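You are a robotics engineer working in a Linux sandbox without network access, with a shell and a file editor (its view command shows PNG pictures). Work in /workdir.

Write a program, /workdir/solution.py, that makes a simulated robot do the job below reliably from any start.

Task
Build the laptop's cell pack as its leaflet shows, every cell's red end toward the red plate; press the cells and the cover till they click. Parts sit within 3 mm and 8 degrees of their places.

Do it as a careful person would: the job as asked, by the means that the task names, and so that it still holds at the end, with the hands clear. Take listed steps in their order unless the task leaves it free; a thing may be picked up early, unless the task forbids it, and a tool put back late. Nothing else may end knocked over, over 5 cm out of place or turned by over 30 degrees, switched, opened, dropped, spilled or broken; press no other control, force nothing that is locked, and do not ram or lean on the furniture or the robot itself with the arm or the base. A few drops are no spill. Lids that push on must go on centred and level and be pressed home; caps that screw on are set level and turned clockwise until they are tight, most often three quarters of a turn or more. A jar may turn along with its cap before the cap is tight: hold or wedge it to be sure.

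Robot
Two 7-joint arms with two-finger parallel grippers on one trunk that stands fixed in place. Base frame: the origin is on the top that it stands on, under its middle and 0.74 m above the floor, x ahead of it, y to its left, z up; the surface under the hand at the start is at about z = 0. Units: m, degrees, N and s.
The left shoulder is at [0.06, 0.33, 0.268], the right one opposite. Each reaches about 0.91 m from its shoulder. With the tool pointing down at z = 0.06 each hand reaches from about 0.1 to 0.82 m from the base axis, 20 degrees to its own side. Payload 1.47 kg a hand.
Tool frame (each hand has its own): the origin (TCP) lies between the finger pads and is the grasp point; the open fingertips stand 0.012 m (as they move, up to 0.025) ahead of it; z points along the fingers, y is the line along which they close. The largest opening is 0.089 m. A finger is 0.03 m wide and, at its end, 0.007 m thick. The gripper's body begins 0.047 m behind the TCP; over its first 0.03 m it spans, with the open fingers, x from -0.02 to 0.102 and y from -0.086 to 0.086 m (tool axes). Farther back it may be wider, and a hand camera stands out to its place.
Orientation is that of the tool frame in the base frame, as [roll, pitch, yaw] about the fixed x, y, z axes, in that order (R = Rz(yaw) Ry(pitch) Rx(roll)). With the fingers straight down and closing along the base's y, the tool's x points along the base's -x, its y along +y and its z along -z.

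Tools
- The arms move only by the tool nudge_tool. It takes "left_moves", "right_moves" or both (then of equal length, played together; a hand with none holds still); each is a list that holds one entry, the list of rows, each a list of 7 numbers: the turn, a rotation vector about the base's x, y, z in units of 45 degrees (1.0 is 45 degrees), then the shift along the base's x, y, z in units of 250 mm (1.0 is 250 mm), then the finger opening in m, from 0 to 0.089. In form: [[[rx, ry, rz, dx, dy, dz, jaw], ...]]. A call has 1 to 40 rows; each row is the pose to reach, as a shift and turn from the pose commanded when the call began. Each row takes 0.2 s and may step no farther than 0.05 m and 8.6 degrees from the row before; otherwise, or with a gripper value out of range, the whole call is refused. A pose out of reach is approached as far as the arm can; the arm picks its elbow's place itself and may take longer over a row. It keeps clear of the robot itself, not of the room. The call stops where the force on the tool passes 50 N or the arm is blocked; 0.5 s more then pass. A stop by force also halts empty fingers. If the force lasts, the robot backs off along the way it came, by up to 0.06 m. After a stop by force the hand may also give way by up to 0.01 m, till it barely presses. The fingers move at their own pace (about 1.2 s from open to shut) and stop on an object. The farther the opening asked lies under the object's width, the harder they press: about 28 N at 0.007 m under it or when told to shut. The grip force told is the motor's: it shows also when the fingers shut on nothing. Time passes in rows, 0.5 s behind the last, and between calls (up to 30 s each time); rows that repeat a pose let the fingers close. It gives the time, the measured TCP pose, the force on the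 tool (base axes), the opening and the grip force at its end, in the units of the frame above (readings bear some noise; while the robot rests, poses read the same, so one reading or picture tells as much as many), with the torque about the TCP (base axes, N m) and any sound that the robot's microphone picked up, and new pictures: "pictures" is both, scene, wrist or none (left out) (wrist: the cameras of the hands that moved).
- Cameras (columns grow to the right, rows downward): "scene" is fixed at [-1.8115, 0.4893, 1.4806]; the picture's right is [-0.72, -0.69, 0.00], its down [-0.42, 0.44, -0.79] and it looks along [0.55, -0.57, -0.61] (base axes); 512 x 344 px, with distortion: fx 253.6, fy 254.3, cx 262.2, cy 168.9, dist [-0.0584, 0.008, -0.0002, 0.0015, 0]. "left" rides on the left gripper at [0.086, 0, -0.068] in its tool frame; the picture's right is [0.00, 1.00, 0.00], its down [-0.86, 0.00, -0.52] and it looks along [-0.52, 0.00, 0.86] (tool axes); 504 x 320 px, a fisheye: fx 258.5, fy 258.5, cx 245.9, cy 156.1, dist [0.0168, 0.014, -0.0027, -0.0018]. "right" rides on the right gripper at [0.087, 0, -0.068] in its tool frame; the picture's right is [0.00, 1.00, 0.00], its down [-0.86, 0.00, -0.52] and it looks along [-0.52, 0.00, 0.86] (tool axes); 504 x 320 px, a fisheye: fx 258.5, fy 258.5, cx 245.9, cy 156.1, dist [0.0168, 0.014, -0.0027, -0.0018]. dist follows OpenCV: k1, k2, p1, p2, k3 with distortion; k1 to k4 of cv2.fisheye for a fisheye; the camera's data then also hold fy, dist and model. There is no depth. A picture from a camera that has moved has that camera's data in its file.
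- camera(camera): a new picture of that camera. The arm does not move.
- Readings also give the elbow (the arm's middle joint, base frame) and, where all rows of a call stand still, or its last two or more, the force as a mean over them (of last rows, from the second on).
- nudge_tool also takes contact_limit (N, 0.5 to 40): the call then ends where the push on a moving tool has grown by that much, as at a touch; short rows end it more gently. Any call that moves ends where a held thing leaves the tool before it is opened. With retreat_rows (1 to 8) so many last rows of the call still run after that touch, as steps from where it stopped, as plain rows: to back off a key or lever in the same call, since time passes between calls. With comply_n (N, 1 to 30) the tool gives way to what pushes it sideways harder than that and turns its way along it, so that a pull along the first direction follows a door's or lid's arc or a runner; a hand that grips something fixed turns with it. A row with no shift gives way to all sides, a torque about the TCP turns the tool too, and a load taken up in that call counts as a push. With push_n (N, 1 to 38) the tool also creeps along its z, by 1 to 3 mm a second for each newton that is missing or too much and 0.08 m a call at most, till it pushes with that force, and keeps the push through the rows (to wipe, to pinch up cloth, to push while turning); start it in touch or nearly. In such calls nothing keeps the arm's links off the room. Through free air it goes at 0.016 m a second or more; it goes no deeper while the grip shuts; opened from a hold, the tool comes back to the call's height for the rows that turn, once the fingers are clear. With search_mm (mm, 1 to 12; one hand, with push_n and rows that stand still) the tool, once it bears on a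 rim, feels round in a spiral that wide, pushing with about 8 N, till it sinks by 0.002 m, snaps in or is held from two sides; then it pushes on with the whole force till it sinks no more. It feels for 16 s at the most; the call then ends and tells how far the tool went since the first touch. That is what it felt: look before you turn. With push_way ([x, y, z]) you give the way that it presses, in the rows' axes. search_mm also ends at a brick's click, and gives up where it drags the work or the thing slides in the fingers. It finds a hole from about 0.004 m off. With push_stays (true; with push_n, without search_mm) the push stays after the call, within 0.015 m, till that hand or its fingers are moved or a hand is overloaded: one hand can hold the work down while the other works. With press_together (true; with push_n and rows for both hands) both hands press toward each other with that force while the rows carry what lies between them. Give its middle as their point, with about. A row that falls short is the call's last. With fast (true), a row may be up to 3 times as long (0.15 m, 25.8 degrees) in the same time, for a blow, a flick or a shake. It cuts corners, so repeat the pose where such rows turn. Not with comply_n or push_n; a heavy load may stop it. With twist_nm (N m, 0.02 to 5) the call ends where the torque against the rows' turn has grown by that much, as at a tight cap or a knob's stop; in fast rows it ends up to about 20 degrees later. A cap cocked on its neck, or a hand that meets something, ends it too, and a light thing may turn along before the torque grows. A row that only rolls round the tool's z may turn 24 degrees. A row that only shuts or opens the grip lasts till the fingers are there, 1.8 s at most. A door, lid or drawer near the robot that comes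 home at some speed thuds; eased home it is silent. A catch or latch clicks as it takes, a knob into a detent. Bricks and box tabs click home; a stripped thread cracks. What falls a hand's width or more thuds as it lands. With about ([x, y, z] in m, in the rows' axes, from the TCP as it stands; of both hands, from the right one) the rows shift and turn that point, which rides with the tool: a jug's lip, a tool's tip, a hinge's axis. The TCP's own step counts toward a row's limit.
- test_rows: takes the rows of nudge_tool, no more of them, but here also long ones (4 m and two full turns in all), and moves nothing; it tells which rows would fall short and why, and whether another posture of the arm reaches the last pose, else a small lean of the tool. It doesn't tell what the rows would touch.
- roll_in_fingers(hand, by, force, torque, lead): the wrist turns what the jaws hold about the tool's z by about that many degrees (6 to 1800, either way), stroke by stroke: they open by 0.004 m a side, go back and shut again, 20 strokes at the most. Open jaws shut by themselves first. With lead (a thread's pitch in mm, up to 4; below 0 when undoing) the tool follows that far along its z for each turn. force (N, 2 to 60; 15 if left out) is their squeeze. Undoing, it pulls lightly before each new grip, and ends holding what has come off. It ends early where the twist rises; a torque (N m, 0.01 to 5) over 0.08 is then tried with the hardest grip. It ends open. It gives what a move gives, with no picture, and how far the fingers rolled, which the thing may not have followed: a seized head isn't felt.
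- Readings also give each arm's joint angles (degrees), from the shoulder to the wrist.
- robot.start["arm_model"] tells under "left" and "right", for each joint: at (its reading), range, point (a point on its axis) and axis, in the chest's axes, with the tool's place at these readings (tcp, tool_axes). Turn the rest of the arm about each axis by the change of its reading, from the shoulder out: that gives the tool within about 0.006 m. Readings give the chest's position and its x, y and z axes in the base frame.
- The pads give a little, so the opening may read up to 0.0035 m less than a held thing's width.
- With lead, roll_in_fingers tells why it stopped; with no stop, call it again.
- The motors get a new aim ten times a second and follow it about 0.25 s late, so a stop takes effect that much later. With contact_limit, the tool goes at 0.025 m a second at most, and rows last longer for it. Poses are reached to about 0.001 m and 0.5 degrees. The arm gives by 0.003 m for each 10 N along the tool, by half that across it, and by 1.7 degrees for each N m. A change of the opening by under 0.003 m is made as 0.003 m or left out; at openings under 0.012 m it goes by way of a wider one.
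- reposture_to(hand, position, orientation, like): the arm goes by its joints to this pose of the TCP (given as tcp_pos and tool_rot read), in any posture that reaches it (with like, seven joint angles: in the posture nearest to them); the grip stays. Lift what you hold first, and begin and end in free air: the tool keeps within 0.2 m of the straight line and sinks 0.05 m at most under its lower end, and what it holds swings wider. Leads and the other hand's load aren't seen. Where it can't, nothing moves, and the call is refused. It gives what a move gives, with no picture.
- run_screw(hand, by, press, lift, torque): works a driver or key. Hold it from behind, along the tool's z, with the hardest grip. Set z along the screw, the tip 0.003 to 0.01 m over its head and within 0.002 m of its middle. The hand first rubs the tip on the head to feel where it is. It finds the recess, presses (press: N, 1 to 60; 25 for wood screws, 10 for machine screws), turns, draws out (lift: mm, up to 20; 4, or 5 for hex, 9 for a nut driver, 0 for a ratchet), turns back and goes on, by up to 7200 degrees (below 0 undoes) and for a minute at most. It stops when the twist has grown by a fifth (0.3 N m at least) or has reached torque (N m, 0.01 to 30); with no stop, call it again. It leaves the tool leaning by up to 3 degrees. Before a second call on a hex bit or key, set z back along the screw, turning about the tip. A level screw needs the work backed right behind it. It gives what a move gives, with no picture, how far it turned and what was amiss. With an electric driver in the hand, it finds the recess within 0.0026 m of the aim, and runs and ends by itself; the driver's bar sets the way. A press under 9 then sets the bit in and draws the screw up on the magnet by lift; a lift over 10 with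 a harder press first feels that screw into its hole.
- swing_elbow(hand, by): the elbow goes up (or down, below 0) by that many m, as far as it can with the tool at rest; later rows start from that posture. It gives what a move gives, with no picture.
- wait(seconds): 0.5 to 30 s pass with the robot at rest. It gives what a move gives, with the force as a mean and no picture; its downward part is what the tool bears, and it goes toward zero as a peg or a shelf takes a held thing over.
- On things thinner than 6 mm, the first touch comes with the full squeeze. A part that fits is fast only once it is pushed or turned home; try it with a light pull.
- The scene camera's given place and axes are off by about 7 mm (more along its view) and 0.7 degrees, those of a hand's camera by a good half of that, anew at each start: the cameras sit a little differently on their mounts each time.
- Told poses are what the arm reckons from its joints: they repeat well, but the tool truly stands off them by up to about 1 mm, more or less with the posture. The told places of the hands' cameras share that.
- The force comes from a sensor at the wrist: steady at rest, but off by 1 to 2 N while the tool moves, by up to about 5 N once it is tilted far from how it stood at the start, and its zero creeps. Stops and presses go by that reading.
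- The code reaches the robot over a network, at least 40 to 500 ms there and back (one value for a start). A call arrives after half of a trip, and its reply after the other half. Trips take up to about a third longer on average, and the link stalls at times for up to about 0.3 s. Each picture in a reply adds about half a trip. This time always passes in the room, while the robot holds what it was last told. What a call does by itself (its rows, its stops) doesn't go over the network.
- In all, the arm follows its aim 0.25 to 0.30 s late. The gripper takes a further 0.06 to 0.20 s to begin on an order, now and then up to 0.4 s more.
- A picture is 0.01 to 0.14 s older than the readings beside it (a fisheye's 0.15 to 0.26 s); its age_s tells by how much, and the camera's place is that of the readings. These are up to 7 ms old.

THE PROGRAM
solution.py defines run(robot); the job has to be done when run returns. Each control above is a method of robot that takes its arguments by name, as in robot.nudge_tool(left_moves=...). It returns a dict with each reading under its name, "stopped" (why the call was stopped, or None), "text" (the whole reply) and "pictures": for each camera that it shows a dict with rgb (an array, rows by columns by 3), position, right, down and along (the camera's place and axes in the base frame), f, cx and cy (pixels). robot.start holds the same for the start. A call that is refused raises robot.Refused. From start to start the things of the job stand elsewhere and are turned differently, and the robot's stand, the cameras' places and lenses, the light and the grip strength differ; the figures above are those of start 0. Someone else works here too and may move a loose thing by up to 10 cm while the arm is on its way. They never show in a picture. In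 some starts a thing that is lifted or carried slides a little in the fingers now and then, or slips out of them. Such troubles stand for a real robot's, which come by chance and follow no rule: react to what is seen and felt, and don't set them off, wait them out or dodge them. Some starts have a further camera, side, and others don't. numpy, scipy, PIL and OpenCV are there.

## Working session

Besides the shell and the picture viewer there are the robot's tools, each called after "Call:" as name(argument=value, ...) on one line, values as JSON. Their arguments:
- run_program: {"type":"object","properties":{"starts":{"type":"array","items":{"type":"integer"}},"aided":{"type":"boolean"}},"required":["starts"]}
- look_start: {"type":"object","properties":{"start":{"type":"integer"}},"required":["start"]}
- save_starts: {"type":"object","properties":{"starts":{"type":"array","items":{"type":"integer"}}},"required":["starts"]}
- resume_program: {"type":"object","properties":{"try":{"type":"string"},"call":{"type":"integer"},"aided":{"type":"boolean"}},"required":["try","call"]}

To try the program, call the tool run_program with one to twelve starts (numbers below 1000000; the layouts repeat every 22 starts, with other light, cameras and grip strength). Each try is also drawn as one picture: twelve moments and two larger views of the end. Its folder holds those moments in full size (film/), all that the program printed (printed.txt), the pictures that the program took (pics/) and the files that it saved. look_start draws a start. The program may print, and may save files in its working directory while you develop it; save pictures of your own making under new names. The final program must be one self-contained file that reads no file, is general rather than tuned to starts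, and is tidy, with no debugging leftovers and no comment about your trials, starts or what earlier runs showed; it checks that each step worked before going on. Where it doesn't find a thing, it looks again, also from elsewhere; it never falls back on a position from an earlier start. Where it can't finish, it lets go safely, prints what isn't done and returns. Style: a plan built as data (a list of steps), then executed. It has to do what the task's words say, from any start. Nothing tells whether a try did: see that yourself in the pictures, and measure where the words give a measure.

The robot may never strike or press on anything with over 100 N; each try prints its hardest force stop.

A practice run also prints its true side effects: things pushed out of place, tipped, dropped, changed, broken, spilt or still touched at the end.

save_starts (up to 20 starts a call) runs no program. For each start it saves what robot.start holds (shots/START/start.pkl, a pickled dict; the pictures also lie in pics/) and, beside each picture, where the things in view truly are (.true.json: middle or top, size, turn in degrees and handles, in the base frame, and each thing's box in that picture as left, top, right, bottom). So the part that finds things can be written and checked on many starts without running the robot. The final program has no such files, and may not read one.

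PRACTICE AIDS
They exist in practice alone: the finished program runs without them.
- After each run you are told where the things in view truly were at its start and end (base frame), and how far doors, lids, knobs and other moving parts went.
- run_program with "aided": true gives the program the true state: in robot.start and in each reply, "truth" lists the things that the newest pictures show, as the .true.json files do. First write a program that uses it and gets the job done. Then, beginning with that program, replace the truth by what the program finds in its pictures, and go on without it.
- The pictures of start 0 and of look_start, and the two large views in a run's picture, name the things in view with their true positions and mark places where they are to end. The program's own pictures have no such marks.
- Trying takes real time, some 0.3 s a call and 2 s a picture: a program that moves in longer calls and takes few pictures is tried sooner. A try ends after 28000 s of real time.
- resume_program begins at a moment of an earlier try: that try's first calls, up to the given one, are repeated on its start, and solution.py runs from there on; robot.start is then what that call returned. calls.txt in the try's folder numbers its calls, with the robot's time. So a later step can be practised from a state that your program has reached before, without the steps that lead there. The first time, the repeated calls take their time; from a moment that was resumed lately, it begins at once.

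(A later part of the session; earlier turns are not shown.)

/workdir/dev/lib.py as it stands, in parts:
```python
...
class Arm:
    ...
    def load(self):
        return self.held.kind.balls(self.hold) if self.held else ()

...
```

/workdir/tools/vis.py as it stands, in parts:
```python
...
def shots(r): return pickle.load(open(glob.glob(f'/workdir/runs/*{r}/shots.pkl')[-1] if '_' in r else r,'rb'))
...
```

```bash
cd /workdir; sed -n 88,108p runs/063_start12/log.txt | cut -c1-200; for s in 3 16; do echo "== $s"; grep -n -E '!! (stray|forced|back)|TROUBLE' runs/063_start$s/log.txt | cut -c1-170 | sed -n 1,200p | awk 'NR<=70' | grep -v 'fingers do not' | tail -32; done; cat src/g_motion.py
```

```text
  #54 t127 nud l d[  0.9    0.06 -38.  ] r0.0 n4 PIC23 -> [351.4 208.3  72.9] g17.5 F[ 0.1  0.  -0.3]  
   track plate rack True (351.4 187.5 0.0|91.8) p-0.0 ERR[0.5 0.6 0.0|179.8] tilt0 0.96
   track red plate True (351.8 207.3 13.8|1.8) p-0.0 ERR[0.8 0.3 -0.2|-0.2] tilt0 0.98
  #55 t128 nud l d[ -0.1   -0.25 -12.01] r0.1 n1 -> [351.8 207.8  61.4] g17.5 F[ 0.1 -0.1 -0.1]  
  #56 t130 nud l d[  0.   0. -20.] r0.0 n7 lim4 -> [351.8 207.   41. ] g17.5 F[-0.1 -0.1 -0.1]  
  #57 t131 nud l d[0. 0. 0.] r0.0 n1 -> [351.7 207.   40.9] g2.7 F[-0.1  0.  -0.2]  
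  #58 t132 nud l d[-0.1  -0.35 14.91] r0.1 n3 -> [351.5 206.5  56.1] g2.7 F[-0.3 -0.2  0.3]  
  #59 t133 nud l d[ 0.1   0.35 55.09] r0.1 n2 -> [351.4 207.  111.1] g2.7 F[-0.2 -0.1 -0.3]  
!! forced drop red plate
  #60 t134 nud l d[  0.   0. -67.] r0.0 n3 -> [351.5 207.6  43.5] g2.7 F[ 0.1  0.1 -0.3]  
  #61 t135 nud l d[0. 0. 0.] r0.0 n1 -> [351.6 207.6  43.6] g11.9 F[ 0.2  0.1 -0.2]  
  #62 t136 nud l d[ 0.  0. 67.] r0.0 n3 -> [351.9 207.7 111.1] g11.9 F[ 0.2 -0.1 -0.3]  
  #63 t138 nud l d[0. 0. 0.] r0.0 n1 -> [352.  207.6 111. ] g0.0 F[ 0.  -0.1 -0.2]  
 insert
  #64 t139 rep l J[  51    2   -5  131   -6   46 -129] off 3 -> [380.4  24.2 132.9] g0.0 F[0.1 0.1 0.5]  
  #65 t141 rep l J[  65   24    4  106   -2   50 -110] off 1 -> [ 266.8 -186.   109.2] g0.0 F[-0.5  0.2 -0.2]  
  #66 t143 nud l d[0. 0. 0.] r0.0 n1 PIC24 -> [ 265.4 -186.9  108. ] g0.0 F[ 0.2  0.3 -0.1]  
!! TROUBLE in line_up : the red plate has slipped out
  #67 t144 nud l d[0. 0. 0.] r0.0 n1 -> [ 265.5 -186.9  108.1] g0.0 F[ 0.2  0.3 -0.2]  
  #68 t145 nud l d[0. 0. 0.] r0.0 n1 -> [ 265.5 -186.9  108.1] g12.7 F[ 0.2  0.3 -0.2]  
 recover
== 3
788:!! back white plate False
801:!! stray white plate leaning (32.2 268.2 14.8|141.1) t30 raw z13.9 ERR[-314.76  -47.81    0.77] tilt0
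805:!! TROUBLE in fetch : the white plate could not be taken where it was
807:!! back white plate False
822:!! stray white plate lying (21.1 298.1 17.6|-49.7) t0 raw z17.6 ERR[-325.88  -17.86    3.61] tilt0
826:!! TROUBLE in fetch : the white plate could not be taken where it was
828:!! back white plate False
841:!! stray white plate leaning (102.8 294.5 10.6|-122.1) t33 raw z9.5 ERR[-244.22  -21.51   -3.41] tilt0
845:!! TROUBLE in fetch : the white plate could not be taken where it was
847:!! back white plate False
860:!! stray white plate lying (36.2 281.4 5.6|-22.8) t18 raw z4.5 ERR[-310.82  -34.59   -8.38] tilt0
864:!! TROUBLE in fetch : the white plate could not be taken where it was
866:!! back white plate False
879:!! stray white plate leaning (103.4 294.5 11.6|-123.4) t30 raw z10.5 ERR[-243.62  -21.55   -2.38] tilt0
883:!! TROUBLE in fetch : the white plate could not be taken where it was
885:!! back white plate False
898:!! stray white plate lying (40.5 279.2 6.8|-20.7) t19 raw z5.6 ERR[-306.53  -36.79   -7.23] tilt0
902:!! TROUBLE in fetch : the white plate could not be taken where it was
904:!! back white plate False
918:!! stray white plate lying (88.8 284.8 10.8|-153.7) t14 raw z10.8 ERR[-258.2   -31.21   -3.24] tilt0
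922:!! TROUBLE in fetch : the white plate could not be taken where it was
924:!! back white plate False
938:!! stray white plate leaning (103.1 294.5 11.3|-123.1) t33 raw z10.1 ERR[-243.93  -21.46   -2.7 ] tilt0
942:!! TROUBLE in fetch : the white plate could not be taken where it was
944:!! back white plate False
957:!! stray white plate leaning (55.7 276.6 7.2|8.5) t24 raw z6.0 ERR[-291.35  -39.38   -6.76] tilt0
961:!! TROUBLE in fetch : the white plate could not be taken where it was
963:!! back white plate False
976:!! stray white plate leaning (105.6 297.9 9.3|-119.4) t33 raw z8.3 ERR[-241.36  -18.12   -4.7 ] tilt0
980:!! TROUBLE in fetch : the white plate could not be taken where it was
982:!! back white plate False
998:!! stray white plate lying (9.8 305.5 10.2|-56.5) t25 raw z12.7 ERR[-337.24  -10.49   -3.83] tilt0
== 16
670:!! TROUBLE in fetch : the red plate could not be taken where it was
686:!! forced drop red plate
708:!! back red plate False
722:!! stray red plate standing (275.8 54.0 8.8|-47.4) t0 raw z9.1 ERR[-0.16 -0.04 -0.2 ] tilt0
775:!! forced drop black plate
784:!! TROUBLE in line_up : the black plate has slipped out
811:!! TROUBLE in press_home : the black plate does not lie in its seat
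813:!! back black plate False
880:!! stray black plate standing (354.0 218.2 13.6|2.4) t3 raw z13.1 ERR[-0.01  0.21 -0.44] tilt0
933:!! forced drop white plate
942:!! TROUBLE in line_up : the white plate has slipped out
965:!! TROUBLE in press_home : the white plate does not lie in its seat
967:!! back white plate False
1002:!! stray white plate leaning (59.5 -275.8 7.1|175.2) t25 raw z5.9 ERR[-296.46 -454.81   -6.93] tilt1
1006:!! TROUBLE in fetch : the white plate could not be taken where it was
1008:!! back white plate False
1025:!! stray white plate lying (59.9 -274.6 9.2|8.7) t27 raw z9.8 ERR[-296.15 -453.56   -4.83] tilt1
1029:!! TROUBLE in fetch : the white plate could not be taken where it was
1031:!! back white plate False
1137:!! stray white plate lying (365.4 -543.5 5.7|-92.5) t30 raw z7.5 ERR[   9.43 -722.55   -8.3 ] tilt1
1151:!! forced drop white plate
1162:!! TROUBLE in upend : the white plate has slipped out
1167:!! back white plate False
1184:!! stray white plate lying (295.3 -230.7 16.9|-5.7) t0 raw z16.9 ERR[ -60.66 -409.74    2.92] tilt1
1207:!! TROUBLE in upend : the white plate has slipped out
1227:!! stray white plate lying (296.6 129.6 11.0|-4.1) t0 raw z11.0 ERR[-59.42 -49.42  -3.  ] tilt0
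1246:!! TROUBLE in upend : the white plate has slipped out
1264:!! stray white plate lying (260.5 417.5 5.1|-11.4) t26 raw z7.9 ERR[-90.46 118.52  -8.87] tilt0
1286:!! TROUBLE in upend : the white plate has slipped out
1304:!! stray white plate lying (272.8 397.9 6.5|-33.2) t37 raw z7.1 
1334:!! stray white plate lying (214.3 436.3 11.4|-33.2) t0 raw z11.4 ERR[-136.72  137.26   -2.58] tilt0
1335:!! TROUBLE in fetch : the white plate could not be taken where it was
# ---------------------------------------------------------------- moving the arms

CLUTTER = 0.03
HAND_BERTH = 0.013   # the robot does not let a hand come nearer to its posts
MAST = [(-0.03, 0, 0.9, 0.04), (0, 0, 0.08, 0.056)]
HEAD = (np.array([[0.0, 0.0, 0.85]]), np.array([0.1]))
GIVE = 0.3 * MM
JOINT_WEIGHTS = np.array([1.0, 1.0, 0.8, 0.8, 0.5, 0.5, 0.2])


def column(side):
    """The posts that an arm stands on: x, y, top and radius."""
    return [(*shoulder(side)[:2], 0.3, 0.068), (*shoulder(side)[:2], 0.076, 0.081)]


def awkwardness(side, joints):
    """A cost for a low elbow, a wrist that is bent backward and a wrung upper arm."""
    return (2 * ramp(links(side, joints)[0][:, 2, 2], 0.5, 0.2) + 2.5 * ramp(joints[:, 5], 0.4, 0)
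            + 1.5 * ramp(abs(joints[:, 2]), 1.9, 2.7))


def span(kind, hold):
    """A held part's width between the fingers, in mm."""
    return kind.size[abs(hold[1, :3]).argmax()]


class Room:
    """The walls ahead and to the left, and the stands. Until these are seen, the far half of the table is taken."""

    def __init__(self):
        self.walls = np.array([0.7, 0.5])
        self.stands = None

    def gaps(self, middles, radii):
        gaps = [(self.walls - middles[..., :2]).min(-1) - 0.02]
        if self.stands is None:
            gaps.append(np.maximum(0.38 - middles[..., 0], middles[..., 2] - 0.275))
        gaps += [STAND.hull.gaps(carried(inverse(place), middles)) - 0.006 for place in self.stands or ()]
        return np.min(gaps, 0) - radii

    def find_walls(self, views):
        """The table stands in a corner: the walls are where it ends."""
        points, maps, _ = overhead(views, 0.0, 2.2)
        table = cv2.morphologyEx(np.uint8(maps['table'] > 0.7), cv2.MORPH_OPEN, np.ones((11, 11), np.uint8)) > 0
        if table.any():
            self.walls = np.maximum(self.walls, np.quantile(points[table][:, :2], 0.998, axis=0) - 0.01)

    def find_stands(self, views):
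        """Finds the stands, and notes in the pictures what they hide."""
        found = []
        for view in views:
            del view.covers[1:]
        for _, place in spot(views, STAND, 0.25, 2.0):
            if all(distance(place, other) > 0.39 for other in found) and place[0, 3] > 0.3:
                found.append(place)
        self.stands = max(found, self.stands or [], key=len)
        for view in views:
            view.covers += [(STAND.shape, place) for place in self.stands]


@dataclass
class Visit:
    """A pose of one arm's tool, and the postures on its way straight up from there."""
    arm: 'Arm'
    tool: np.ndarray
    rise: float
    way: np.ndarray
    gap: float
    load: tuple
    cost: float

    @property
    def hover(self):
        return raised(self.tool, self.rise)

    def balls(self):
        middles, radii = arm_balls(self.arm.side, self.way[[0, -1]], self.gap, self.load)
        return middles.reshape(-1, 3), np.tile(radii, 2)


class Body:
    """The robot, with its latest readings."""

    def __init__(self, robot):
        self.robot, self.reply, self.room = robot, robot.start, Room()
        self.clicks = 0
        self.leeway = 0.0   # how much closer than otherwise the arms may come to things
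        self.random = np.random.default_rng(0)
        self.arms = [Arm(self, side) for side in SIDES]

    def call(self, control, **arguments):
        try:
            self.reply = getattr(self.robot, control)(**arguments)
        except self.robot.Refused as refusal:
            raise Trouble(f'{control} was refused: {refusal}') from refusal
        self.clicks += any(sound in str(self.reply.get('heard')) for sound in ('snap', 'click'))
        return self.reply['stopped']


class Arm:
    def __init__(self, body, side):
        self.body, self.side = body, side
        self.mount = CAMERA_MOUNT.copy()
        self.aim, self.jaw = self.tool, FULL_GAP
        self.held, self.hold = None, None
        self.shunned, self.barred = [], []   # postures and tool poses that have failed

    def reading(self, name):
        return np.array(self.body.reply[f'{self.side}_{name}'])

    @property
    def tool(self):
        return pose(*self.reading('tcp_pos'), *self.reading('tool_rot')[::-1])

    @property
    def joints(self):
        return np.radians(self.reading('joint angles'))

    @property
    def gap(self):
        return float(self.reading('finger_gap'))

    @property
    def other(self):
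        return next(arm for arm in self.body.arms if arm is not self)

    @property
    def load(self):
        return self.held.kind.balls(self.hold) if self.held else ()

    def balls(self):
        return arm_balls(self.side, self.joints, self.gap, self.load)

    def grips(self, kind, hold):
        width = span(kind, hold) * MM
        return abs(self.gap - width) < min(3 * MM, 0.6 * width)

    @property
    def holds(self):
        return self.grips(self.held.kind, self.hold)

    def clearances(self, joints, gap, load, other=None, low=False):
        """For each posture, the gaps to the room, the table and the robot. When low, the fingers may come down."""
        middles, radii = arm_balls(self.side, joints, gap, load)
        fore, wrist = np.s_[FIRST_FOREARM_BALL:], np.s_[FIRST_WRIST_BALL:]
        padded = radii + HAND_BERTH * (np.arange(len(radii)) >= FIRST_HAND_BALL)
        gaps = [self.body.room.gaps(middles, radii), ball_gaps(middles, radii, *HEAD),
                *(post_gaps(middles, padded, post) for post in MAST + column(self.other.side)),
                (middles[..., 2] - radii - CLUTTER)[..., :len(ARM_BALLS) if low else None],
                *(post_gaps(middles[..., fore, :], padded[fore], post) for post in column(self.side)),
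                ball_gaps(middles[..., wrist, :], radii[wrist],
                          middles[..., :FIRST_FOREARM_BALL, :], radii[:FIRST_FOREARM_BALL])]
        if other:
            gaps.append(ball_gaps(middles, radii, *other) - 0.01)
        return np.stack([each.min(-1) for each in gaps], -1) + self.body.leeway

    def visit(self, tool, rise=0.0, gap=FULL_GAP, load=(), start=None):
        """The best way for this arm to come down to a pose from so far above, or None if there is none."""
        if any(in_line(tool, barred) and tool[2, 3] < barred[2, 3] + 0.01 for barred in self.barred):
            return None
        joints = postures(self.side, tool)
        joints = joints[limit_margin(joints) > 4]
        for shunned in self.shunned:
            joints = joints[abs(joints - shunned).max(1) > 0.25]
        if not len(joints):
            return None
        start = self.joints if start is None else start

        def costs(ways):
            room = self.clearances(ways, gap, load, low=True).min((1, 2))
            margin = limit_margin(ways).min(1)
            agility = np.linalg.svd(jacobian(self.side, ways), compute_uv=False)[..., -1].min(1)
            effort = np.linalg.norm((ways[:, -1] - start) * JOINT_WEIGHTS, axis=1)
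            cost = (3 * ramp(room, 0.05, 0) ** 2 + 2 * ramp(margin, 20, 4) ** 2 + 2 * ramp(agility, 0.1, 0.02) ** 2
                    + awkwardness(self.side, ways[:, 0]) + 0.4 * effort)
            return np.where((room > 0) & (margin > 4) & (agility > 0.02), cost, np.inf)

        cost = costs(joints[:, None])
        best = np.argsort(cost)[:np.isfinite(cost).sum()]
        if not len(best):
            return None
        ways = follow(self.side, joints[np.r_[best[:6], best[6::4]]], np.array([0, 0, rise]))
        cost = costs(ways)
        return Visit(self, tool, rise, ways[cost.argmin()], gap, load, cost.min()) if np.isfinite(cost.min()) else None

    def route(self, goal, other):
        """Postures that lead to the goal on straight lines of the joints, clear of everything."""
        start, gap, load = self.joints, self.gap, self.load
        at_ends = self.clearances(np.array([start, goal]), gap, load, other)

        def free(joints):
            from_ends = np.linalg.norm((joints[:, None] - [start, goal]) * JOINT_WEIGHTS, axis=-1)
            needed = np.minimum((at_ends + 0.03 * from_ends[..., None]).min(1), 0.02) - 0.004
            return (self.clearances(joints, gap, load, other) > needed).all(1) & (limit_margin(joints) > -1)

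        random, nodes, tested = self.body.random, np.array([start, goal]), {}
        for spread in (0.0, 0.25, 0.5, 0.9):
            if spread:
                extra = start + random.uniform(0, 1, (300, 1)) * (goal - start)
                extra += random.normal(0, spread, extra.shape) * random.uniform(0.3, 1, (300, 1))
                nodes = np.vstack([nodes, extra[free(extra) & (limit_margin(extra) > 8)][:60]])
            lengths = np.linalg.norm((nodes[:, None] - nodes) * JOINT_WEIGHTS, axis=-1) + 0.1
            for _ in range(500):
                for edge in (edge for edge, passable in tested.items() if not passable):
                    lengths[edge] = lengths[edge[::-1]] = 0
                before = dijkstra(lengths, indices=0, return_predecessors=True)[1]
                if before[1] < 0:
                    break
                path = [1]
                while path[0]:
                    path.insert(0, before[path[0]])
                for edge in zip(path, path[1:]):
                    if edge not in tested:
                        ends = nodes[list(edge)]
                        tested[edge] = free(np.linspace(*ends, 3 + int(abs(ends[1] - ends[0]).max() / 0.05))).all()
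                    if not tested[edge]:
                        break
                else:
                    return list(nodes[path[1:]])
        self.shunned.append(goal)
        raise Trouble(f'the {self.side} arm finds no free way')

    def reposture(self, goal, tool):
        """Tells whether the robot found a way to the posture."""
        try:
            stopped = self.body.call('reposture_to', hand=self.side, position=tool[:3, 3].tolist(),
                                     orientation=Rotation.from_matrix(tool[:3, :3]).as_euler('xyz', True).tolist(),
                                     like=np.degrees(goal).tolist())
        except Trouble:
            return False
        self.settle(tool)
        if stopped:
            raise Trouble(f'the {self.side} arm was stopped on its way: {stopped}')
        return True

    def swing(self, goal, tool=None):
        """Goes to a posture by the joints, in parts that the robot keeps to; tells whether it did."""
        track = links(self.side, np.linspace(self.joints, goal, 13))[0][:, 5]
        astray = np.linalg.norm(track - np.linspace(track[0], track[-1], 13), axis=1).max()
        stride = np.degrees(abs(goal - self.joints)[:6].max())
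        short = stride < 50 and astray < 0.12 and track[:, 2].min() > track[[0, -1], 2].min() - 0.03
        tool = tool_pose(self.side, goal) if tool is None else tool
        if short and self.reposture(goal, tool):
            middles = arm_balls(self.side, np.array([goal, self.joints]))[0]
            return np.linalg.norm(middles[0] - middles[1], axis=1).max() < 0.045
        if stride > 14 or stride > 4 and distance(self.tool, tool) > 0.05:
            return self.swing((self.joints + goal) / 2) and self.swing(goal, tool)
        try:
            self.move(tool, 0.02)
        except Trouble:
            return False
        return True

    def travel(self, goal, tool=None, tries=3):
        for _ in range(tries):
            *stops, _ = self.route(goal, self.other.balls())
            if all(self.swing(stop) for stop in stops) and self.swing(goal, tool):
                return
        self.shunned.append(goal)
        raise Trouble(f'the {self.side} arm does not get to its posture')

    def park(self, clear_of):
        """Gets out of the way of these balls, unless it is already."""
        def parked(room):
            gaps = ball_gaps(*self.balls(), *clear_of)
            return gaps.min() > 0.005 and gaps[SHOULDER_BALLS:].min() > room and self.tool[2, 3] > 0.2

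        if parked(0.06):
            return
        spots = [pose(*shoulder(self.side)[:2], height, SIDES[self.side] * angle) @ pose(reach) @ DOWN
                 for angle, reach, height in product(range(-75, 136, 30), (0.2, 0.32), (0.34, 0.5))]
        joints = np.vstack([postures(self.side, spot)[::5] for spot in spots])
        joints[:, 6] = np.clip(self.joints[6], -2.6, 2.6)
        room = self.clearances(joints, self.gap, self.load, self.other.balls()).min(1)
        gaps = ball_gaps(*arm_balls(self.side, joints, self.gap, self.load), *clear_of)
        cost = (np.linalg.norm((joints - self.joints) * JOINT_WEIGHTS, axis=1) + awkwardness(self.side, joints)
                + 10 * ramp(gaps.min(1), 0.04, 0) + 4 * ramp(gaps[:, FIRST_FOREARM_BALL:].min(1), 0.25, 0.05))
        cost[(limit_margin(joints) < 10) | (room < 0.02) | (gaps.min(1) < 0.01)] = np.inf
        for _ in range(4 if np.isfinite(cost).any() else 0):
            goal = joints[cost.argmin()]
            cost[abs(joints - goal).max(1) < 0.4] += 2
            with suppress(Trouble):
                self.travel(goal, tries=1)
            if parked(0.01):
                return
        raise Trouble(f'the {self.side} arm cannot make way')

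    def go_above(self, visit, *later):
        """Goes to the top of a visit's way, the other arm making way for this visit and the later ones."""
        try:
            self.other.park([np.concatenate(each) for each in zip(*(each.balls() for each in (visit, *later)))])
        except Trouble:
            self.shunned.append(visit.way[0])
            raise
        self.travel(visit.way[-1], visit.hover)

    def settle(self, aim):
        """Keeps track of the pose that the arm is told to hold, which lies near the one that it reads."""
        shift, turn = difference(self.tool, aim)
        self.aim = self.tool
        self.aim[:3, 3] += np.clip(shift, -0.7 * MM, 0.7 * MM)
        self.aim[:3, :3] = Rotation.from_rotvec(np.clip(turn, -0.005, 0.005)).as_matrix() @ self.aim[:3, :3]

    def rows(self, target, stride, rests=0):
        shift, turn = difference(self.aim, target)
        count = int(np.ceil(max(np.linalg.norm(shift) / stride, np.linalg.norm(turn) / 0.14, 0.1)))
        shares = np.r_[np.linspace(0, 1, min(count, 40 - rests) + 1)[1:], np.ones(rests)]
        rows = [[*(share * np.degrees(turn) / 45), *(share * shift / 0.25), self.jaw] for share in shares]
        return {f'{self.side}_moves': [np.array(rows).tolist()]}

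    def move(self, target, stride=0.03, rests=0, **options):
        """Moves through free air on a straight line."""
        stopped = self.body.call('nudge_tool', **self.rows(target, stride, rests), **options)
        self.settle(target)
        if stopped:
            raise Trouble(f'the {self.side} hand was {stopped}')
        self.expect(target)

    def lift(self):
        """Rises clear of the things. Close to a post, the robot may allow that only farther from it."""
        for _ in range(4):
            with suppress(FallsShort):
                if self.tool[2, 3] < 0.09:
                    self.move(raised(self.aim, 0.1 - self.tool[2, 3]))
                return
            post = min(MAST + column(self.side) + column(self.other.side),
                       key=lambda each: np.linalg.norm(self.tool[:2, 3] - each[:2]) - each[3])
            self.feel(pose(*unit(self.tool[:2, 3] - post[:2]) * 0.012, 3 * MM) @ self.aim, stride=3 * MM)
        raise Trouble(f'the {self.side} hand cannot rise')

    def expect(self, target):
        if distance(self.tool, target) > 3.5 * MM:
            self.barred.append(target)
            raise FallsShort(f'the {self.side} hand falls short')

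    def feel(self, target, force=3.0, stride=1.5 * MM):
        """Moves on a straight line till something is touched; tells whether that was so."""
        idle = self.reading('force')
        stopped = self.body.call('nudge_tool', **self.rows(target, stride), contact_limit=force)
        self.settle(self.tool if stopped else target)
        touched = bool(stopped) or np.linalg.norm(self.reading('force') - idle) > 0.6 * force
        if not touched:
            self.expect(target)
        return touched

    def wiggle(self):
        """Slides the held thing round in small circles under a light push, so that it drops over a rim."""
        count = np.arange(1, 25)
        size = np.minimum(0.3 + count / 20, 1) * (count < 24)
        rows = np.zeros((24, 7))
        rows[:, 2] = size * np.sin(1.25 * count) / 45
        rows[:, 3:5] = (size * [np.cos(count * np.pi / 4), np.sin(count * np.pi / 4)]).T * 2.2 * MM / 0.25
        rows[:, 6] = self.jaw
        self.body.call('nudge_tool', **{f'{self.side}_moves': [rows.tolist()]}, push_n=5)
        self.aim = raised(self.tool, -GIVE * self.reading('force')[2])

    def push(self, depth, aside=(0.0, 0.0)):
        """Aims that much lower and aside, against whatever is there; tells whether the arm bore it."""
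        target = pose(*aside, -depth) @ self.aim
        stopped = self.body.call('nudge_tool', **self.rows(target, 2 * MM, 2))
        self.aim = self.tool if stopped else target
        return not stopped

    def grip(self, opening):
        self.jaw = float(opening)
        if self.body.call('nudge_tool', **self.rows(self.aim, 1.0)):
            self.settle(self.tool)

    def view(self, picture):
        covers = [(hand_shape(self.gap), self.tool)] + [(STAND.shape, place) for place in self.body.room.stands or ()]
        load = [(self.held.kind.shape, self.tool @ self.hold)] if self.held else []
        return View(picture, self.tool, self.mount, covers, load)

    def look(self, target=None):
        """A picture of the hand's camera, after a move if there is a target."""
        self.move(self.aim if target is None else target, rests=0 if target is None else 2, pictures='wrist')
        return self.view(self.body.reply['pictures'][self.side])
```

```bash
cd /workdir; sed -n 266,375p runs/063_start16/log.txt | cut -c1-190; grep -n -B3 '!! stray white' runs/063_start16/log.txt | grep strays | cut -c1-150 | head -20;  grep -n -B3 '!! stray white' runs/063_start3/log.txt | grep strays | cut -c1-150 | head -8
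```

```text
   track shell True (162.1 13.5 0.0|-47.3) p-0.0 ERR[-0.3 0.4 0.0|-0.3] tilt0 0.79
!! stray red plate lying (247.8 -83.7 1.4|54.8) t0 raw z1.7 ERR[-0.18  0.29 -0.6 ] tilt90
== STEP red plate cpu 71
 take red plate (247.8 -83.7 1.4|54.8) left grasp (0.0 -0.0 23.1|-180.0) lean -0 0 open 22 cost 0.5 0.4 []
  #185 t434 rep l J[ 49   9  16 131  -4  41 -57] off 3 -> [247.9 -83.7  94.7] g88.9 F[-0.1  0.4  0.2]  
  #186 t436 nud l d[0. 0. 0.] r0.0 n1 -> [247.6 -83.6  94.4] g21.6 F[0.1 0.4 0.2]  
  #187 t437 nud l d[0. 0. 0.] r0.0 n1 PIC70 -> [247.6 -83.6  94.4] g21.6 F[0.  0.1 0.4]  
   track red plate True (248.0 -83.3 1.4|54.8) p-0.0 ERR[0.6 0.4 -0.6|-121.2] tilt90 1.00
  #188 t439 nud l d[  0.21   0.39 -38.02] r0.0 n4 PIC71 -> [247.3 -83.   56.8] g21.6 F[ 0.   0.  -0.2]  
   track red plate True (248.0 -83.4 1.3|54.7) p-0.0 ERR[0.5 0.4 -0.7|-121.3] tilt90 1.00
  #189 t440 nud l d[ -0.04  -0.08 -12.05] r0.1 n1 -> [247.7 -83.2  44.1] g21.6 F[0.  0.4 0.2]  
  #190 t443 nud l d[  0.   0. -22.] r0.0 n15 lim2 -> [247.4 -83.3  29.8] g21.6 F[-0.5  0.4  1. ]  STOP stopped in row 12 (left hand): the force on the tool changed by as much as was asked; t
!! TROUBLE in take : the fingers do not get down beside the red plate
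  #191 t445 nud l d[ 0.   0.  70.2] r0.0 n3 -> [247.7 -83.3 100.6] g21.6 F[0.2 0.3 0.5]  
== STEP red plate cpu 76
 take red plate (248.0 -83.4 1.3|54.7) left grasp (-0.0 0.0 23.2|-0.0) lean -0 0 open 22 cost 0.5 1.1 []
  #192 t454 rep l J[ 48   9  18 131  -4  41 123] off 1 -> [247.4 -82.9  94.6] g21.6 F[0.3 0.3 0.1]  
  #193 t455 nud l d[0. 0. 0.] r0.0 n1 -> [247.4 -82.9  94.6] g21.6 F[0.2 0.1 0. ]  
  #194 t456 nud l d[0. 0. 0.] r0.0 n1 PIC72 -> [247.4 -82.9  94.6] g21.6 F[0.4 0.3 0.3]  
   track red plate True (247.4 -83.9 1.3|54.6) p-0.0 ERR[-0.2 0.5 -0.7|-121.4] tilt90 1.00
  #195 t458 nud l d[ -0.55  -0.48 -38.02] r0.1 n4 PIC73 -> [246.7 -83.5  56.7] g21.6 F[-0.2  0.1  0.5]  
   track red plate True (247.4 -84.1 1.3|54.7) p-0.0 ERR[-0.4 0.5 -0.7|-121.3] tilt90 0.99
  #196 t459 nud l d[ -0.03  -0.18 -12.03] r0.1 n1 -> [246.8 -84.2  45. ] g21.6 F[-0.5  0.6  0.5]  
  #197 t463 nud l d[  0.   0. -22.] r0.0 n15 lim2 -> [247.  -83.7  29.5] g21.6 F[-0.1  0.3  1.6]  STOP stopped in row 13 (left hand): the force on the tool changed by as much as was asked; t
!! TROUBLE in take : the fingers do not get down beside the red plate
  #198 t464 nud l d[ 0.   0.  70.5] r0.0 n3 -> [246.4 -84.3 100. ] g21.6 F[-0.9 -0.2  0.3]  
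== STEP red plate cpu 81
 take red plate (247.4 -84.1 1.3|54.7) right grasp (-0.0 0.0 23.2|-0.0) lean -0 0 open 22 cost 0.5 2.2 []
  #199 t472 rep l J[ 31 -32 -12 127  -6  84 122] off 3 -> [368.4 247.6 340.1] g21.6 F[-0.2  0.3  0.2]  
  #200 t475 rep r J[ 68 -37 -53 123 -35  85  -7] off 3 -> [ 442.8 -365.6  293.9] g88.9 F[-0.7 -0.8 -0.6]  
  #201 t476 rep r J[ 91 -38 -60 140 -42  69  14] off 4 -> [ 402.4 -206.1  186.8] g88.9 F[-0.2 -0.8 -0.8]  
  #202 t478 rep r J[118 -43 -69 156 -51  56  36] off 4 -> [247.3 -84.4  94.1] g88.9 F[-0.6 -1.  -1.1]  
  #203 t480 nud r d[0. 0. 0.] r0.0 n1 -> [247.  -84.4  94.6] g22.0 F[-0.6 -0.6 -0.9]  
  #204 t481 nud r d[0. 0. 0.] r0.0 n1 PIC74 -> [246.9 -84.4  94.6] g22.0 F[-0.6 -0.5 -0.8]  
   track red plate True (248.2 -84.4 1.3|54.3) p-0.0 ERR[-0.2 -0.3 -0.7|-121.7] tilt90 1.00
  #205 t482 nud r d[  0.78  -0.3  -38.02] r0.4 n4 PIC75 -> [248.1 -84.9  56. ] g22.0 F[-0.7 -0.9 -0.6]  
   track red plate True (248.3 -84.5 1.2|54.3) p-0.0 ERR[-0.2 -0.5 -0.8|-121.7] tilt90 1.00
  #206 t484 nud r d[  0.17  -0.13 -12.05] r0.0 n1 -> [248.5 -84.7  44.3] g22.0 F[-0.4 -0.4 -0.8]  
  #207 t487 nud r d[  0.   0. -22.] r0.0 n15 lim2 -> [248.1 -84.7  29.3] g22.0 F[-0.5 -1.1 -0.1]  STOP stopped in row 13 (right hand): the force on the tool changed by as much as was asked; 
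!! TROUBLE in take : the fingers do not get down beside the red plate
  #208 t488 nud r d[ 0.   0.  70.7] r0.0 n3 -> [247.7 -84.9 100.2] g22.0 F[-0.7 -0.7 -0.6]  
== STEP red plate cpu 86
 shove
  #209 t499 rep r J[ 93 -40 -53 122 -38  87  32] off 4 -> [ 430.5 -216.8  304.7] g22.0 F[-0.6 -0.9 -0.4]  
  #210 t500 rep r J[ 74 -43 -41  88 -32 122  33] off 3 -> [ 368.9 -413.7  500.1] g22.0 F[-0.4 -0.6 -0.8]  
  #211 t505 rep l J[ 49   6  12 134  -2  40 -63] off 2 -> [271.8 -50.8  94.3] g21.6 F[0.1 0.  0.3]  
  #212 t506 nud l d[0. 0. 0.] r0.0 n1 -> [271.9 -50.7  94.4] g0.0 F[0.2 0.3 0.3]  
  #213 t508 nud l d[  0.   0. -50.] r0.0 n2 -> [272.5 -51.   44. ] g0.0 F[0.  0.5 0.1]  
  #214 t512 nud l d[  0.   0. -23.] r0.0 n16 lim2 -> [272.1 -51.2  24.2] g0.0 F[-0.3  0.4  1.3]  STOP stopped in row 16 (left hand): the force on the tool changed by as much as was asked; th
  #215 t513 nud l d[ 0.   0.  -0.6] r0.0 n3 -> [272.2 -51.2  24.1] g0.0 F[-0.7  0.9  3.2]  
  #216 t515 nud l d[-11.68 -16.23   0.  ] r0.0 n5 lim18 -> [261.  -67.   24.3] g0.0 F[1.5 2.9 3.4]  
  #217 t516 nud l d[ 0.   0.  75.7] r0.0 n3 -> [260.1 -67.2 100. ] g0.0 F[0.1 0.2 0.2]  
 recover
  #218 t519 rep l J[ 55   6  13 126  -2  49   4] off 8 -> [236.7 -99.9 140.4] g0.0 F[-0.1  0.1  0. ]  
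  #219 t521 nud l d[0. 0. 0.] r0.0 n1 -> [236.8 -99.9 140. ] g88.9 F[-0.2  0.   0. ]  
  #220 t522 nud l d[0. 0. 0.] r0.0 n1 PIC76 -> [236.8 -99.9 140. ] g88.9 F[-0.1  0.2  0.2]  
  #221 t524 rep l J[ 53   6  15 126  -2  49 -26] off 6 -> [ 236.7 -100.1  140. ] g88.9 F[-0.1  0.7  0.1]  
  #222 t525 nud l d[0. 0. 0.] r0.0 n1 PIC77 -> [ 236.8 -100.1  140. ] g88.9 F[-0.1  0.5  0.4]  
  #223 t528 rep l J[  47    6   21  126   -3   48 -116] off 0 -> [ 236.7 -100.3  140.1] g88.9 F[-0.4  0.4  0.4]  
  #224 t529 nud l d[0. 0. 0.] r0.0 n1 PIC78 -> [ 236.7 -100.3  140.2] g88.9 F[-0.6  0.3  0.1]  
   strays [76, 77, 78] 0.76 m0.97 (236.6 -97.4 1.8|54.3) t90 | 0.06 m0.39 (230.3 -67.6 6.8|42.9) t0 | 0.03 m0.29 (256.9 -94.7 1.6|-37.1) t90 
  #225 t534 rep l J[ 50  12  18 129  -5  40   6] off 1 -> [236.4 -96.8  85.3] g88.9 F[-0.1  0.1  0.4]  
  #226 t535 nud l d[0. 0. 0.] r0.0 n1 PIC79 -> [236.4 -97.   85.6] g88.9 F[-0.4  0.1  0.3]  
  #227 t539 rep l J[  44   12   23  129   -7   40 -113] off 5 -> [236.  -97.3  85. ] g88.9 F[ 0.2 -0.3 -0.3]  
  #228 t540 nud l d[0. 0. 0.] r0.0 n1 PIC80 -> [236.1 -97.2  85. ] g88.9 F[ 0.3 -0.3 -0.1]  
   strays [76, 77, 78, 79, 80] 0.76 m0.98 (236.5 -97.4 1.9|54.3) t90 | 0.02 m0.29 (257.0 -94.7 1.8|-36.3) t90 
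   track shell True (161.8 14.2 0.0|-47.3) p-0.0 ERR[-1.0 0.7 0.0|-0.3] tilt0 0.79
   track cell rest True (201.3 -214.1 0.0|55.8) p-0.0 ERR[0.3 1.1 0.0|179.8] tilt0 0.92
!! stray red plate lying (236.5 -97.4 1.4|54.3) t0 raw z1.9 ERR[-0.46  0.56 -0.6 ] tilt90
!! TROUBLE in fetch : the red plate could not be taken where it was
  #229 t543 nud l d[ 0.  0. 15.] r0.0 n1 -> [236.2 -97.3 100.4] g88.9 F[0.  0.4 0.2]  
== STEP red plate cpu 100
 take red plate (236.5 -97.4 1.4|54.3) left grasp (0.0 0.0 23.1|180.0) lean -0 0 open 26 cost 0.0 0.4 []
  #230 t550 rep l J[ 44  11  24 129  -7  42 -53] off 0 -> [236.  -97.9  94.1] g88.9 F[-0.3  0.5  0.2]  
  #231 t552 nud l d[0. 0. 0.] r0.0 n1 -> [235.8 -97.6  94.6] g25.6 F[0.2 0.4 0. ]  
  #232 t553 nud l d[0. 0. 0.] r0.0 n1 PIC81 -> [235.8 -97.6  94.6] g25.6 F[-0.2  0.1 -0.2]  
   track red plate True (236.5 -97.4 1.4|54.2) p-0.0 ERR[0.2 0.8 -0.6|123.2] tilt90 1.00
  #233 t555 nud l d[ -0.04   0.02 -38.01] r0.1 n4 PIC82 -> [236.1 -97.4  56.7] g25.6 F[ 0.2  0.4 -0.2]  
   track red plate True (236.5 -97.4 1.4|54.3) p-0.0 ERR[0.2 0.7 -0.6|123.3] tilt90 1.00
  #234 t556 nud l d[  0.07  -0.   -12.03] r0.0 n1 -> [236.5 -97.8  44.9] g25.6 F[0.3 0.2 0.3]  
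  #235 t559 nud l d[  0.   0. -22.] r0.0 n15 lim2 -> [236.2 -97.6  29.2] g25.6 F[0.1 0.3 1. ]  STOP stopped in row 13 (left hand): the force on the tool changed by as much as was asked; the 
!! TROUBLE in take : the fingers do not get down beside the red plate
  #236 t561 nud l d[ 0.   0.  70.8] r0.0 n3 -> [235.9 -97.  100. ] g25.6 F[0.3 0.  0.2]  
== STEP red plate cpu 105
 take red plate (236.5 -97.4 1.4|54.3) left grasp (0.0 -0.0 23.1|-0.0) lean -0 0 open 26 cost 0.0 1.1 []
  #237 t570 rep l J[ 45  11  23 129  -6  41 126] off 2 -> [236.4 -97.3  94.8] g25.6 F[0.4 0.2 0.4]  
  #238 t572 nud l d[0. 0. 0.] r0.0 n1 -> [236.4 -97.3  94.7] g25.6 F[0.6 0.3 0.1]  
  #239 t572 nud l d[0. 0. 0.] r0.0 n1 PIC83 -> [236.4 -97.3  94.8] g25.6 F[0.3 0.2 0.3]  
   track red plate True (236.3 -97.8 1.3|54.3) p-0.0 ERR[-0.3 0.7 -0.7|123.3] tilt90 1.00
  #240 t574 nud l d[ -0.26  -0.41 -38.02] r0.0 n4 PIC84 -> [235.7 -97.1  56.3] g25.6 F[0.2 0.3 0.5]  
   track red plate True (236.4 -97.6 1.3|54.3) p-0.0 ERR[-0.0 0.8 -0.7|123.3] tilt90 0.99
  #241 t575 nud l d[  0.09   0.25 -12.06] r0.0 n1 -> [235.8 -97.1  44.2] g25.6 F[ 0.2  0.2 -0.1]  
  #242 t579 nud l d[  0.   0. -22.] r0.0 n15 lim2 -> [235.9 -97.8  29.3] g25.6 F[0.4 0.8 0.8]  STOP stopped in row 13 (left hand): the force on the tool changed by as much as was asked; the 
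!! TROUBLE in take : the fingers do not get down beside the red plate
  #243 t580 nud l d[ 0.   0.  70.7] r0.0 n3 -> [236.5 -97.1  99.9] g25.6 F[0.  0.1 0.2]  
== STEP red plate cpu 110
 take red plate (236.4 -97.6 1.3|54.3) right grasp (-0.0 0.0 23.2|-0.0) lean -0 0 open 26 cost 0.0 2.0 []
  #244 t587 rep l J[ 31 -32 -12 127  -6  84 124] off 4 -> [368.9 248.1 340.6] g25.6 F[-0.4  0.3  0.2]  
  #245 t589 rep r J[ 91 -42 -53 124 -40  88  33] off 4 -> [ 429.  -237.4  295.2] g22.0 F[-0.7 -0.5 -0.7]  
  #246 t590 rep r J[113 -44 -65 159 -50  56  36] off 4 -> [236.1 -97.9  94.6] g22.0 F[-0.3 -0.2 -0.9]  
  #247 t592 nud r d[0. 0. 0.] r0.0 n1 -> [236.  -98.   94.2] g25.9 F[-0.6 -0.4 -0.7]  
  #248 t593 nud r d[0. 0. 0.] r0.0 n1 PIC85 -> [236.  -98.   94.2] g25.9 F[-0.6 -0.4 -0.7]  
   track red plate True (236.9 -98.1 1.3|54.1) p-0.0 ERR[-0.1 0.1 -0.7|123.1] tilt90 1.00
  #249 t595 nud r d[  0.51  -0.51 -38.01] r0.2 n4 PIC86 -> [237.4 -98.4  56.4] g25.9 F[-0.5 -0.2 -0.6]  
   track red plate True (237.0 -98.1 1.2|54.0) p-0.0 ERR[-0.1 -0.0 -0.8|123.0] tilt90 0.99
  #250 t596 nud r d[  0.09  -0.04 -12.05] r0.1 n1 -> [237.3 -98.3  44.4] g25.9 F[-0.5 -0.6 -0.6]  
  #251 t599 nud r d[  0.   0. -22.] r0.0 n15 lim2 -> [237.1 -98.4  29.1] g25.9 F[-0.4 -0.5 -0.5]  STOP stopped in row 12 (right hand): the force on the tool changed by as much as was asked; 
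!! TROUBLE in take : the fingers do not get down beside the red plate
  #252 t600 nud r d[ 0.   0.  70.9] r0.0 n3 -> [236.5 -98.6 100.7] g25.9 F[-0.7 -0.3 -0.7]  
== STEP red plate cpu 115
999-   strays [198, 199] 0.25 m0.69 (59.6 -275.8 5.9|-4.9) t24 | 0.15 m0.57 (25.8 -281.7 9.0|32.9) t0 | 0.14 m0.56 (25.4 -281.9 8.9|33.4) t0 
1000-   strays [198, 199] 0.14 m0.52 (55.4 -276.1 4.6|-9.0) t22 | 0.11 m0.49 (27.6 -279.4 9.1|29.2) t0 
1001-   strays [198, 199] 0.25 m0.70 (59.5 -275.8 5.9|-4.8) t25 | 0.19 m0.77 (6.9 -316.1 1.4|67.0) t90 | 0.17 m0.64 (11.3 -296.5 5.3|56.6) t12 
1022-   strays [200, 201, 202] 0.13 m0.62 (59.8 -274.5 9.9|8.7) t65 | 0.04 m0.34 (93.5 -277.6 20.5|-32.3) t0 | 0.01 m0.21 (65.8 -292.4 1.6|-87.0) t90 
1023-   strays [200, 201, 202] 0.13 m0.61 (59.9 -274.6 9.8|8.7) t65 
1024-   strays [200, 201, 202] 0.07 m0.42 (69.0 -273.8 9.0|-9.7) t0 | 0.01 m0.15 (84.5 -298.0 13.1|56.8) t90 
1136-   strays [233, 234, 235, 238, 239] 0.33 m0.68 (365.4 -543.5 7.5|-92.5) t120 | 0.17 m0.46 (366.5 -572.7 2.0|-92.5) t90 | 0.01 m0.19 (382.9 -528.5
1181-   strays [242, 243, 244, 245, 246] 0.35 m0.73 (295.3 -230.7 16.9|-5.7) t90 | 0.15 m0.47 (277.3 -220.2 6.9|-6.1) t90 | 0.07 m0.34 (246.7 -226.8 5
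1224-   strays [249, 250, 251, 252, 253] 0.40 m0.73 (296.6 129.6 11.0|-4.1) t90 | 0.39 m0.72 (271.5 131.3 11.0|-4.1) t90 | 0.34 m0.74 (256.7 132.3 10.
1263-   strays [256, 257, 258, 259, 260] 0.29 m0.62 (260.5 417.5 7.9|-11.4) t64 | 0.20 m0.51 (300.6 409.4 7.9|-11.5) t64 | 0.10 m0.36 (303.3 411.5 1.9
1303-   strays [263, 264, 265, 266, 267] 0.23 m0.62 (272.8 397.9 7.1|-33.2) t53 | 0.23 m0.58 (233.3 423.7 7.2|-33.0) t54 | 0.22 m0.58 (250.1 412.8 7.1
1333-   strays [268, 269, 270, 271, 272] 0.44 m0.85 (214.3 436.3 11.4|-33.2) t90 | 0.34 m0.73 (247.4 416.8 7.0|-33.4) t52 | 0.27 m0.65 (242.5 419.8 6.
1379-   strays [275, 276, 277, 278, 279] 0.35 m0.70 (259.8 303.1 18.7|3.5) t110 | 0.29 m0.64 (293.3 305.3 13.5|3.6) t117 | 0.29 m0.65 (240.2 305.1 14.
1603-   strays [282, 283, 284, 285, 286] 0.56 m0.85 (307.3 -19.3 11.0|-48.0) t90 | 0.38 m0.71 (279.9 11.3 10.9|-48.1) t90 | 0.33 m0.71 (283.2 7.6 11.1
641-   strays [157, 158, 159] 0.14 m0.56 (103.9 295.0 11.3|57.3) t30 | 0.08 m0.48 (72.5 273.9 9.2|17.3) t0 | 0.07 m0.48 (72.3 273.8 9.2|17.2) t0 
642-   strays [157, 158, 159] 0.13 m0.55 (104.0 295.1 11.4|57.2) t29 | 0.04 m0.34 (117.7 321.0 8.7|75.1) t0 | 0.02 m0.23 (109.4 323.3 1.6|76.0) t90 
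643-   strays [157, 158, 159] 0.08 m0.47 (90.7 287.6 9.6|44.1) t80 | 0.08 m0.48 (71.6 273.8 9.1|16.7) t0 | 0.06 m0.48 (71.8 273.7 9.1|18.0) t0 
660-   strays [160, 161, 162] 0.18 m0.65 (103.0 294.2 9.5|58.5) t35 | 0.13 m0.58 (90.4 278.3 15.7|37.4) t23 | 0.08 m0.41 (77.1 275.4 9.1|20.2) t0 
661-   strays [160, 161, 162] 0.18 m0.66 (103.0 294.2 9.6|58.4) t34 | 0.08 m0.41 (76.7 275.3 9.1|19.7) t0 | 0.04 m0.36 (113.8 312.0 8.8|-109.2) t0 
662-   strays [160, 161, 162] 0.18 m0.66 (103.0 294.2 9.5|58.5) t34 | 0.09 m0.51 (82.0 281.2 10.2|24.6) t78 | 0.06 m0.42 (77.0 275.3 9.1|20.3) t0 
680-   strays [163, 164, 165] 0.05 m0.40 (104.1 301.1 8.9|52.1) t0 | 0.05 m0.40 (83.6 278.5 8.9|26.1) t0 | 0.04 m0.33 (74.2 277.6 10.6|22.8) t90 
681-   strays [163, 164, 165] 0.05 m0.49 (21.2 298.1 18.1|-52.2) t90 | 0.01 m0.22 (7.9 314.7 8.7|-75.2) t0 | 0.01 m0.18 (-4.5 327.3 1.5|-72.6) t90 
```

```bash
cd /workdir; cat tools/vis.py | head -40; python3 - <<'E'
import pickle, cv2, numpy as np
S=pickle.load(open('runs/063_start16/shots.pkl','rb'))
ims=[cv2.cvtColor(cv2.imdecode(S[i]['pic']['rgb'],1),cv2.COLOR_RGB2BGR) for i in (65,69,71,82)]
cv2.imwrite('tmp/m.png',np.vstack([np.hstack(ims[:2]),np.hstack(ims[2:])]))
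E
```

```text
import sys; sys.path.insert(0,'/workdir/dev')
from lib import *
import pickle,glob,time
np.set_printoptions(precision=2,suppress=True,linewidth=170)
def tool_of(p,r):
    m=np.eye(4); m[:3,:3]=Rotation.from_euler('xyz',r,degrees=True).as_matrix(); m[:3,3]=p; return m
def he_mount(x):
    m=CAMERA_MOUNT@small_move([0,0,0,*x[3:6]]); m[:3,3]+=np.array(x[:3])*MM; return m
def ps(m): return '(%.1f %.1f %.1f|%.1f)' % (*m[:3, 3] * 1e3, heading(m))
def shots(r): return pickle.load(open(glob.glob(f'/workdir/runs/*{r}/shots.pkl')[-1] if '_' in r else r,'rb'))
def vw(s,mount=None):
    pic={**s['pic'],'rgb':cv2.imdecode(s['pic']['rgb'],1)}
    v=View(pic,s['tool'],s['mount'] if mount is None else mount,[(hand_shape(s['gap']),s['tool'])]); v.s=s; return v
def tpose(t): return pose(*t['centre'],yaw=t['yaw'])
def img(view,k=1,g=.7):
    return cv2.resize((255*np.clip(view.rgb[...,::-1]/255,0,1)**g).astype(np.uint8),None,fx=k,fy=k,interpolation=cv2.INTER_CUBIC if k>=1 else cv2.INTER_AREA)
def draw(view,items,k=2,crop=None,g=.7,rot=True):
    im=img(view,k,g); allp=[]
    for shape,place,covers in items:
        e=find_edges(view,shape,place,2,covers); px=view.pixels(carried(place,e.points)); m=e.misses(place); allp.append(px)
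        for p,c,d in zip(px,e.clear,m):
            cv2.circle(im,tuple(int(round(v*16)) for v in (p+.5)*k-.5),14,(0,255,255) if c and abs(d)<1 else (255,0,255),-1,cv2.LINE_AA,4)
    if crop:
        p=np.vstack(allp); c=(p.min(0)+p.max(0))/2*k if len(p) else np.zeros(2)
        im=cv2.getRectSubPix(im,crop,(float(round(c[0])),float(round(c[1]))))
    return im[::-1,::-1].copy() if rot else im
def grid(ims,cols,f='/workdir/tmp/m.png'):
    h=max(i.shape[0] for i in ims); w=max(i.shape[1] for i in ims); M=np.zeros((-(-len(ims)//cols)*h,cols*w,3),np.uint8)
    for k,i in enumerate(ims): M[k//cols*h:k//cols*h+i.shape[0],k%cols*w:k%cols*w+i.shape[1]]=i
    cv2.imwrite(f,M)
def label(im,t):
    im=np.ascontiguousarray(im); cv2.putText(im,t,(3,14),0,.45,(0,0,0),3); cv2.putText(im,t,(3,14),0,.45,(255,255,255),1); return im
```

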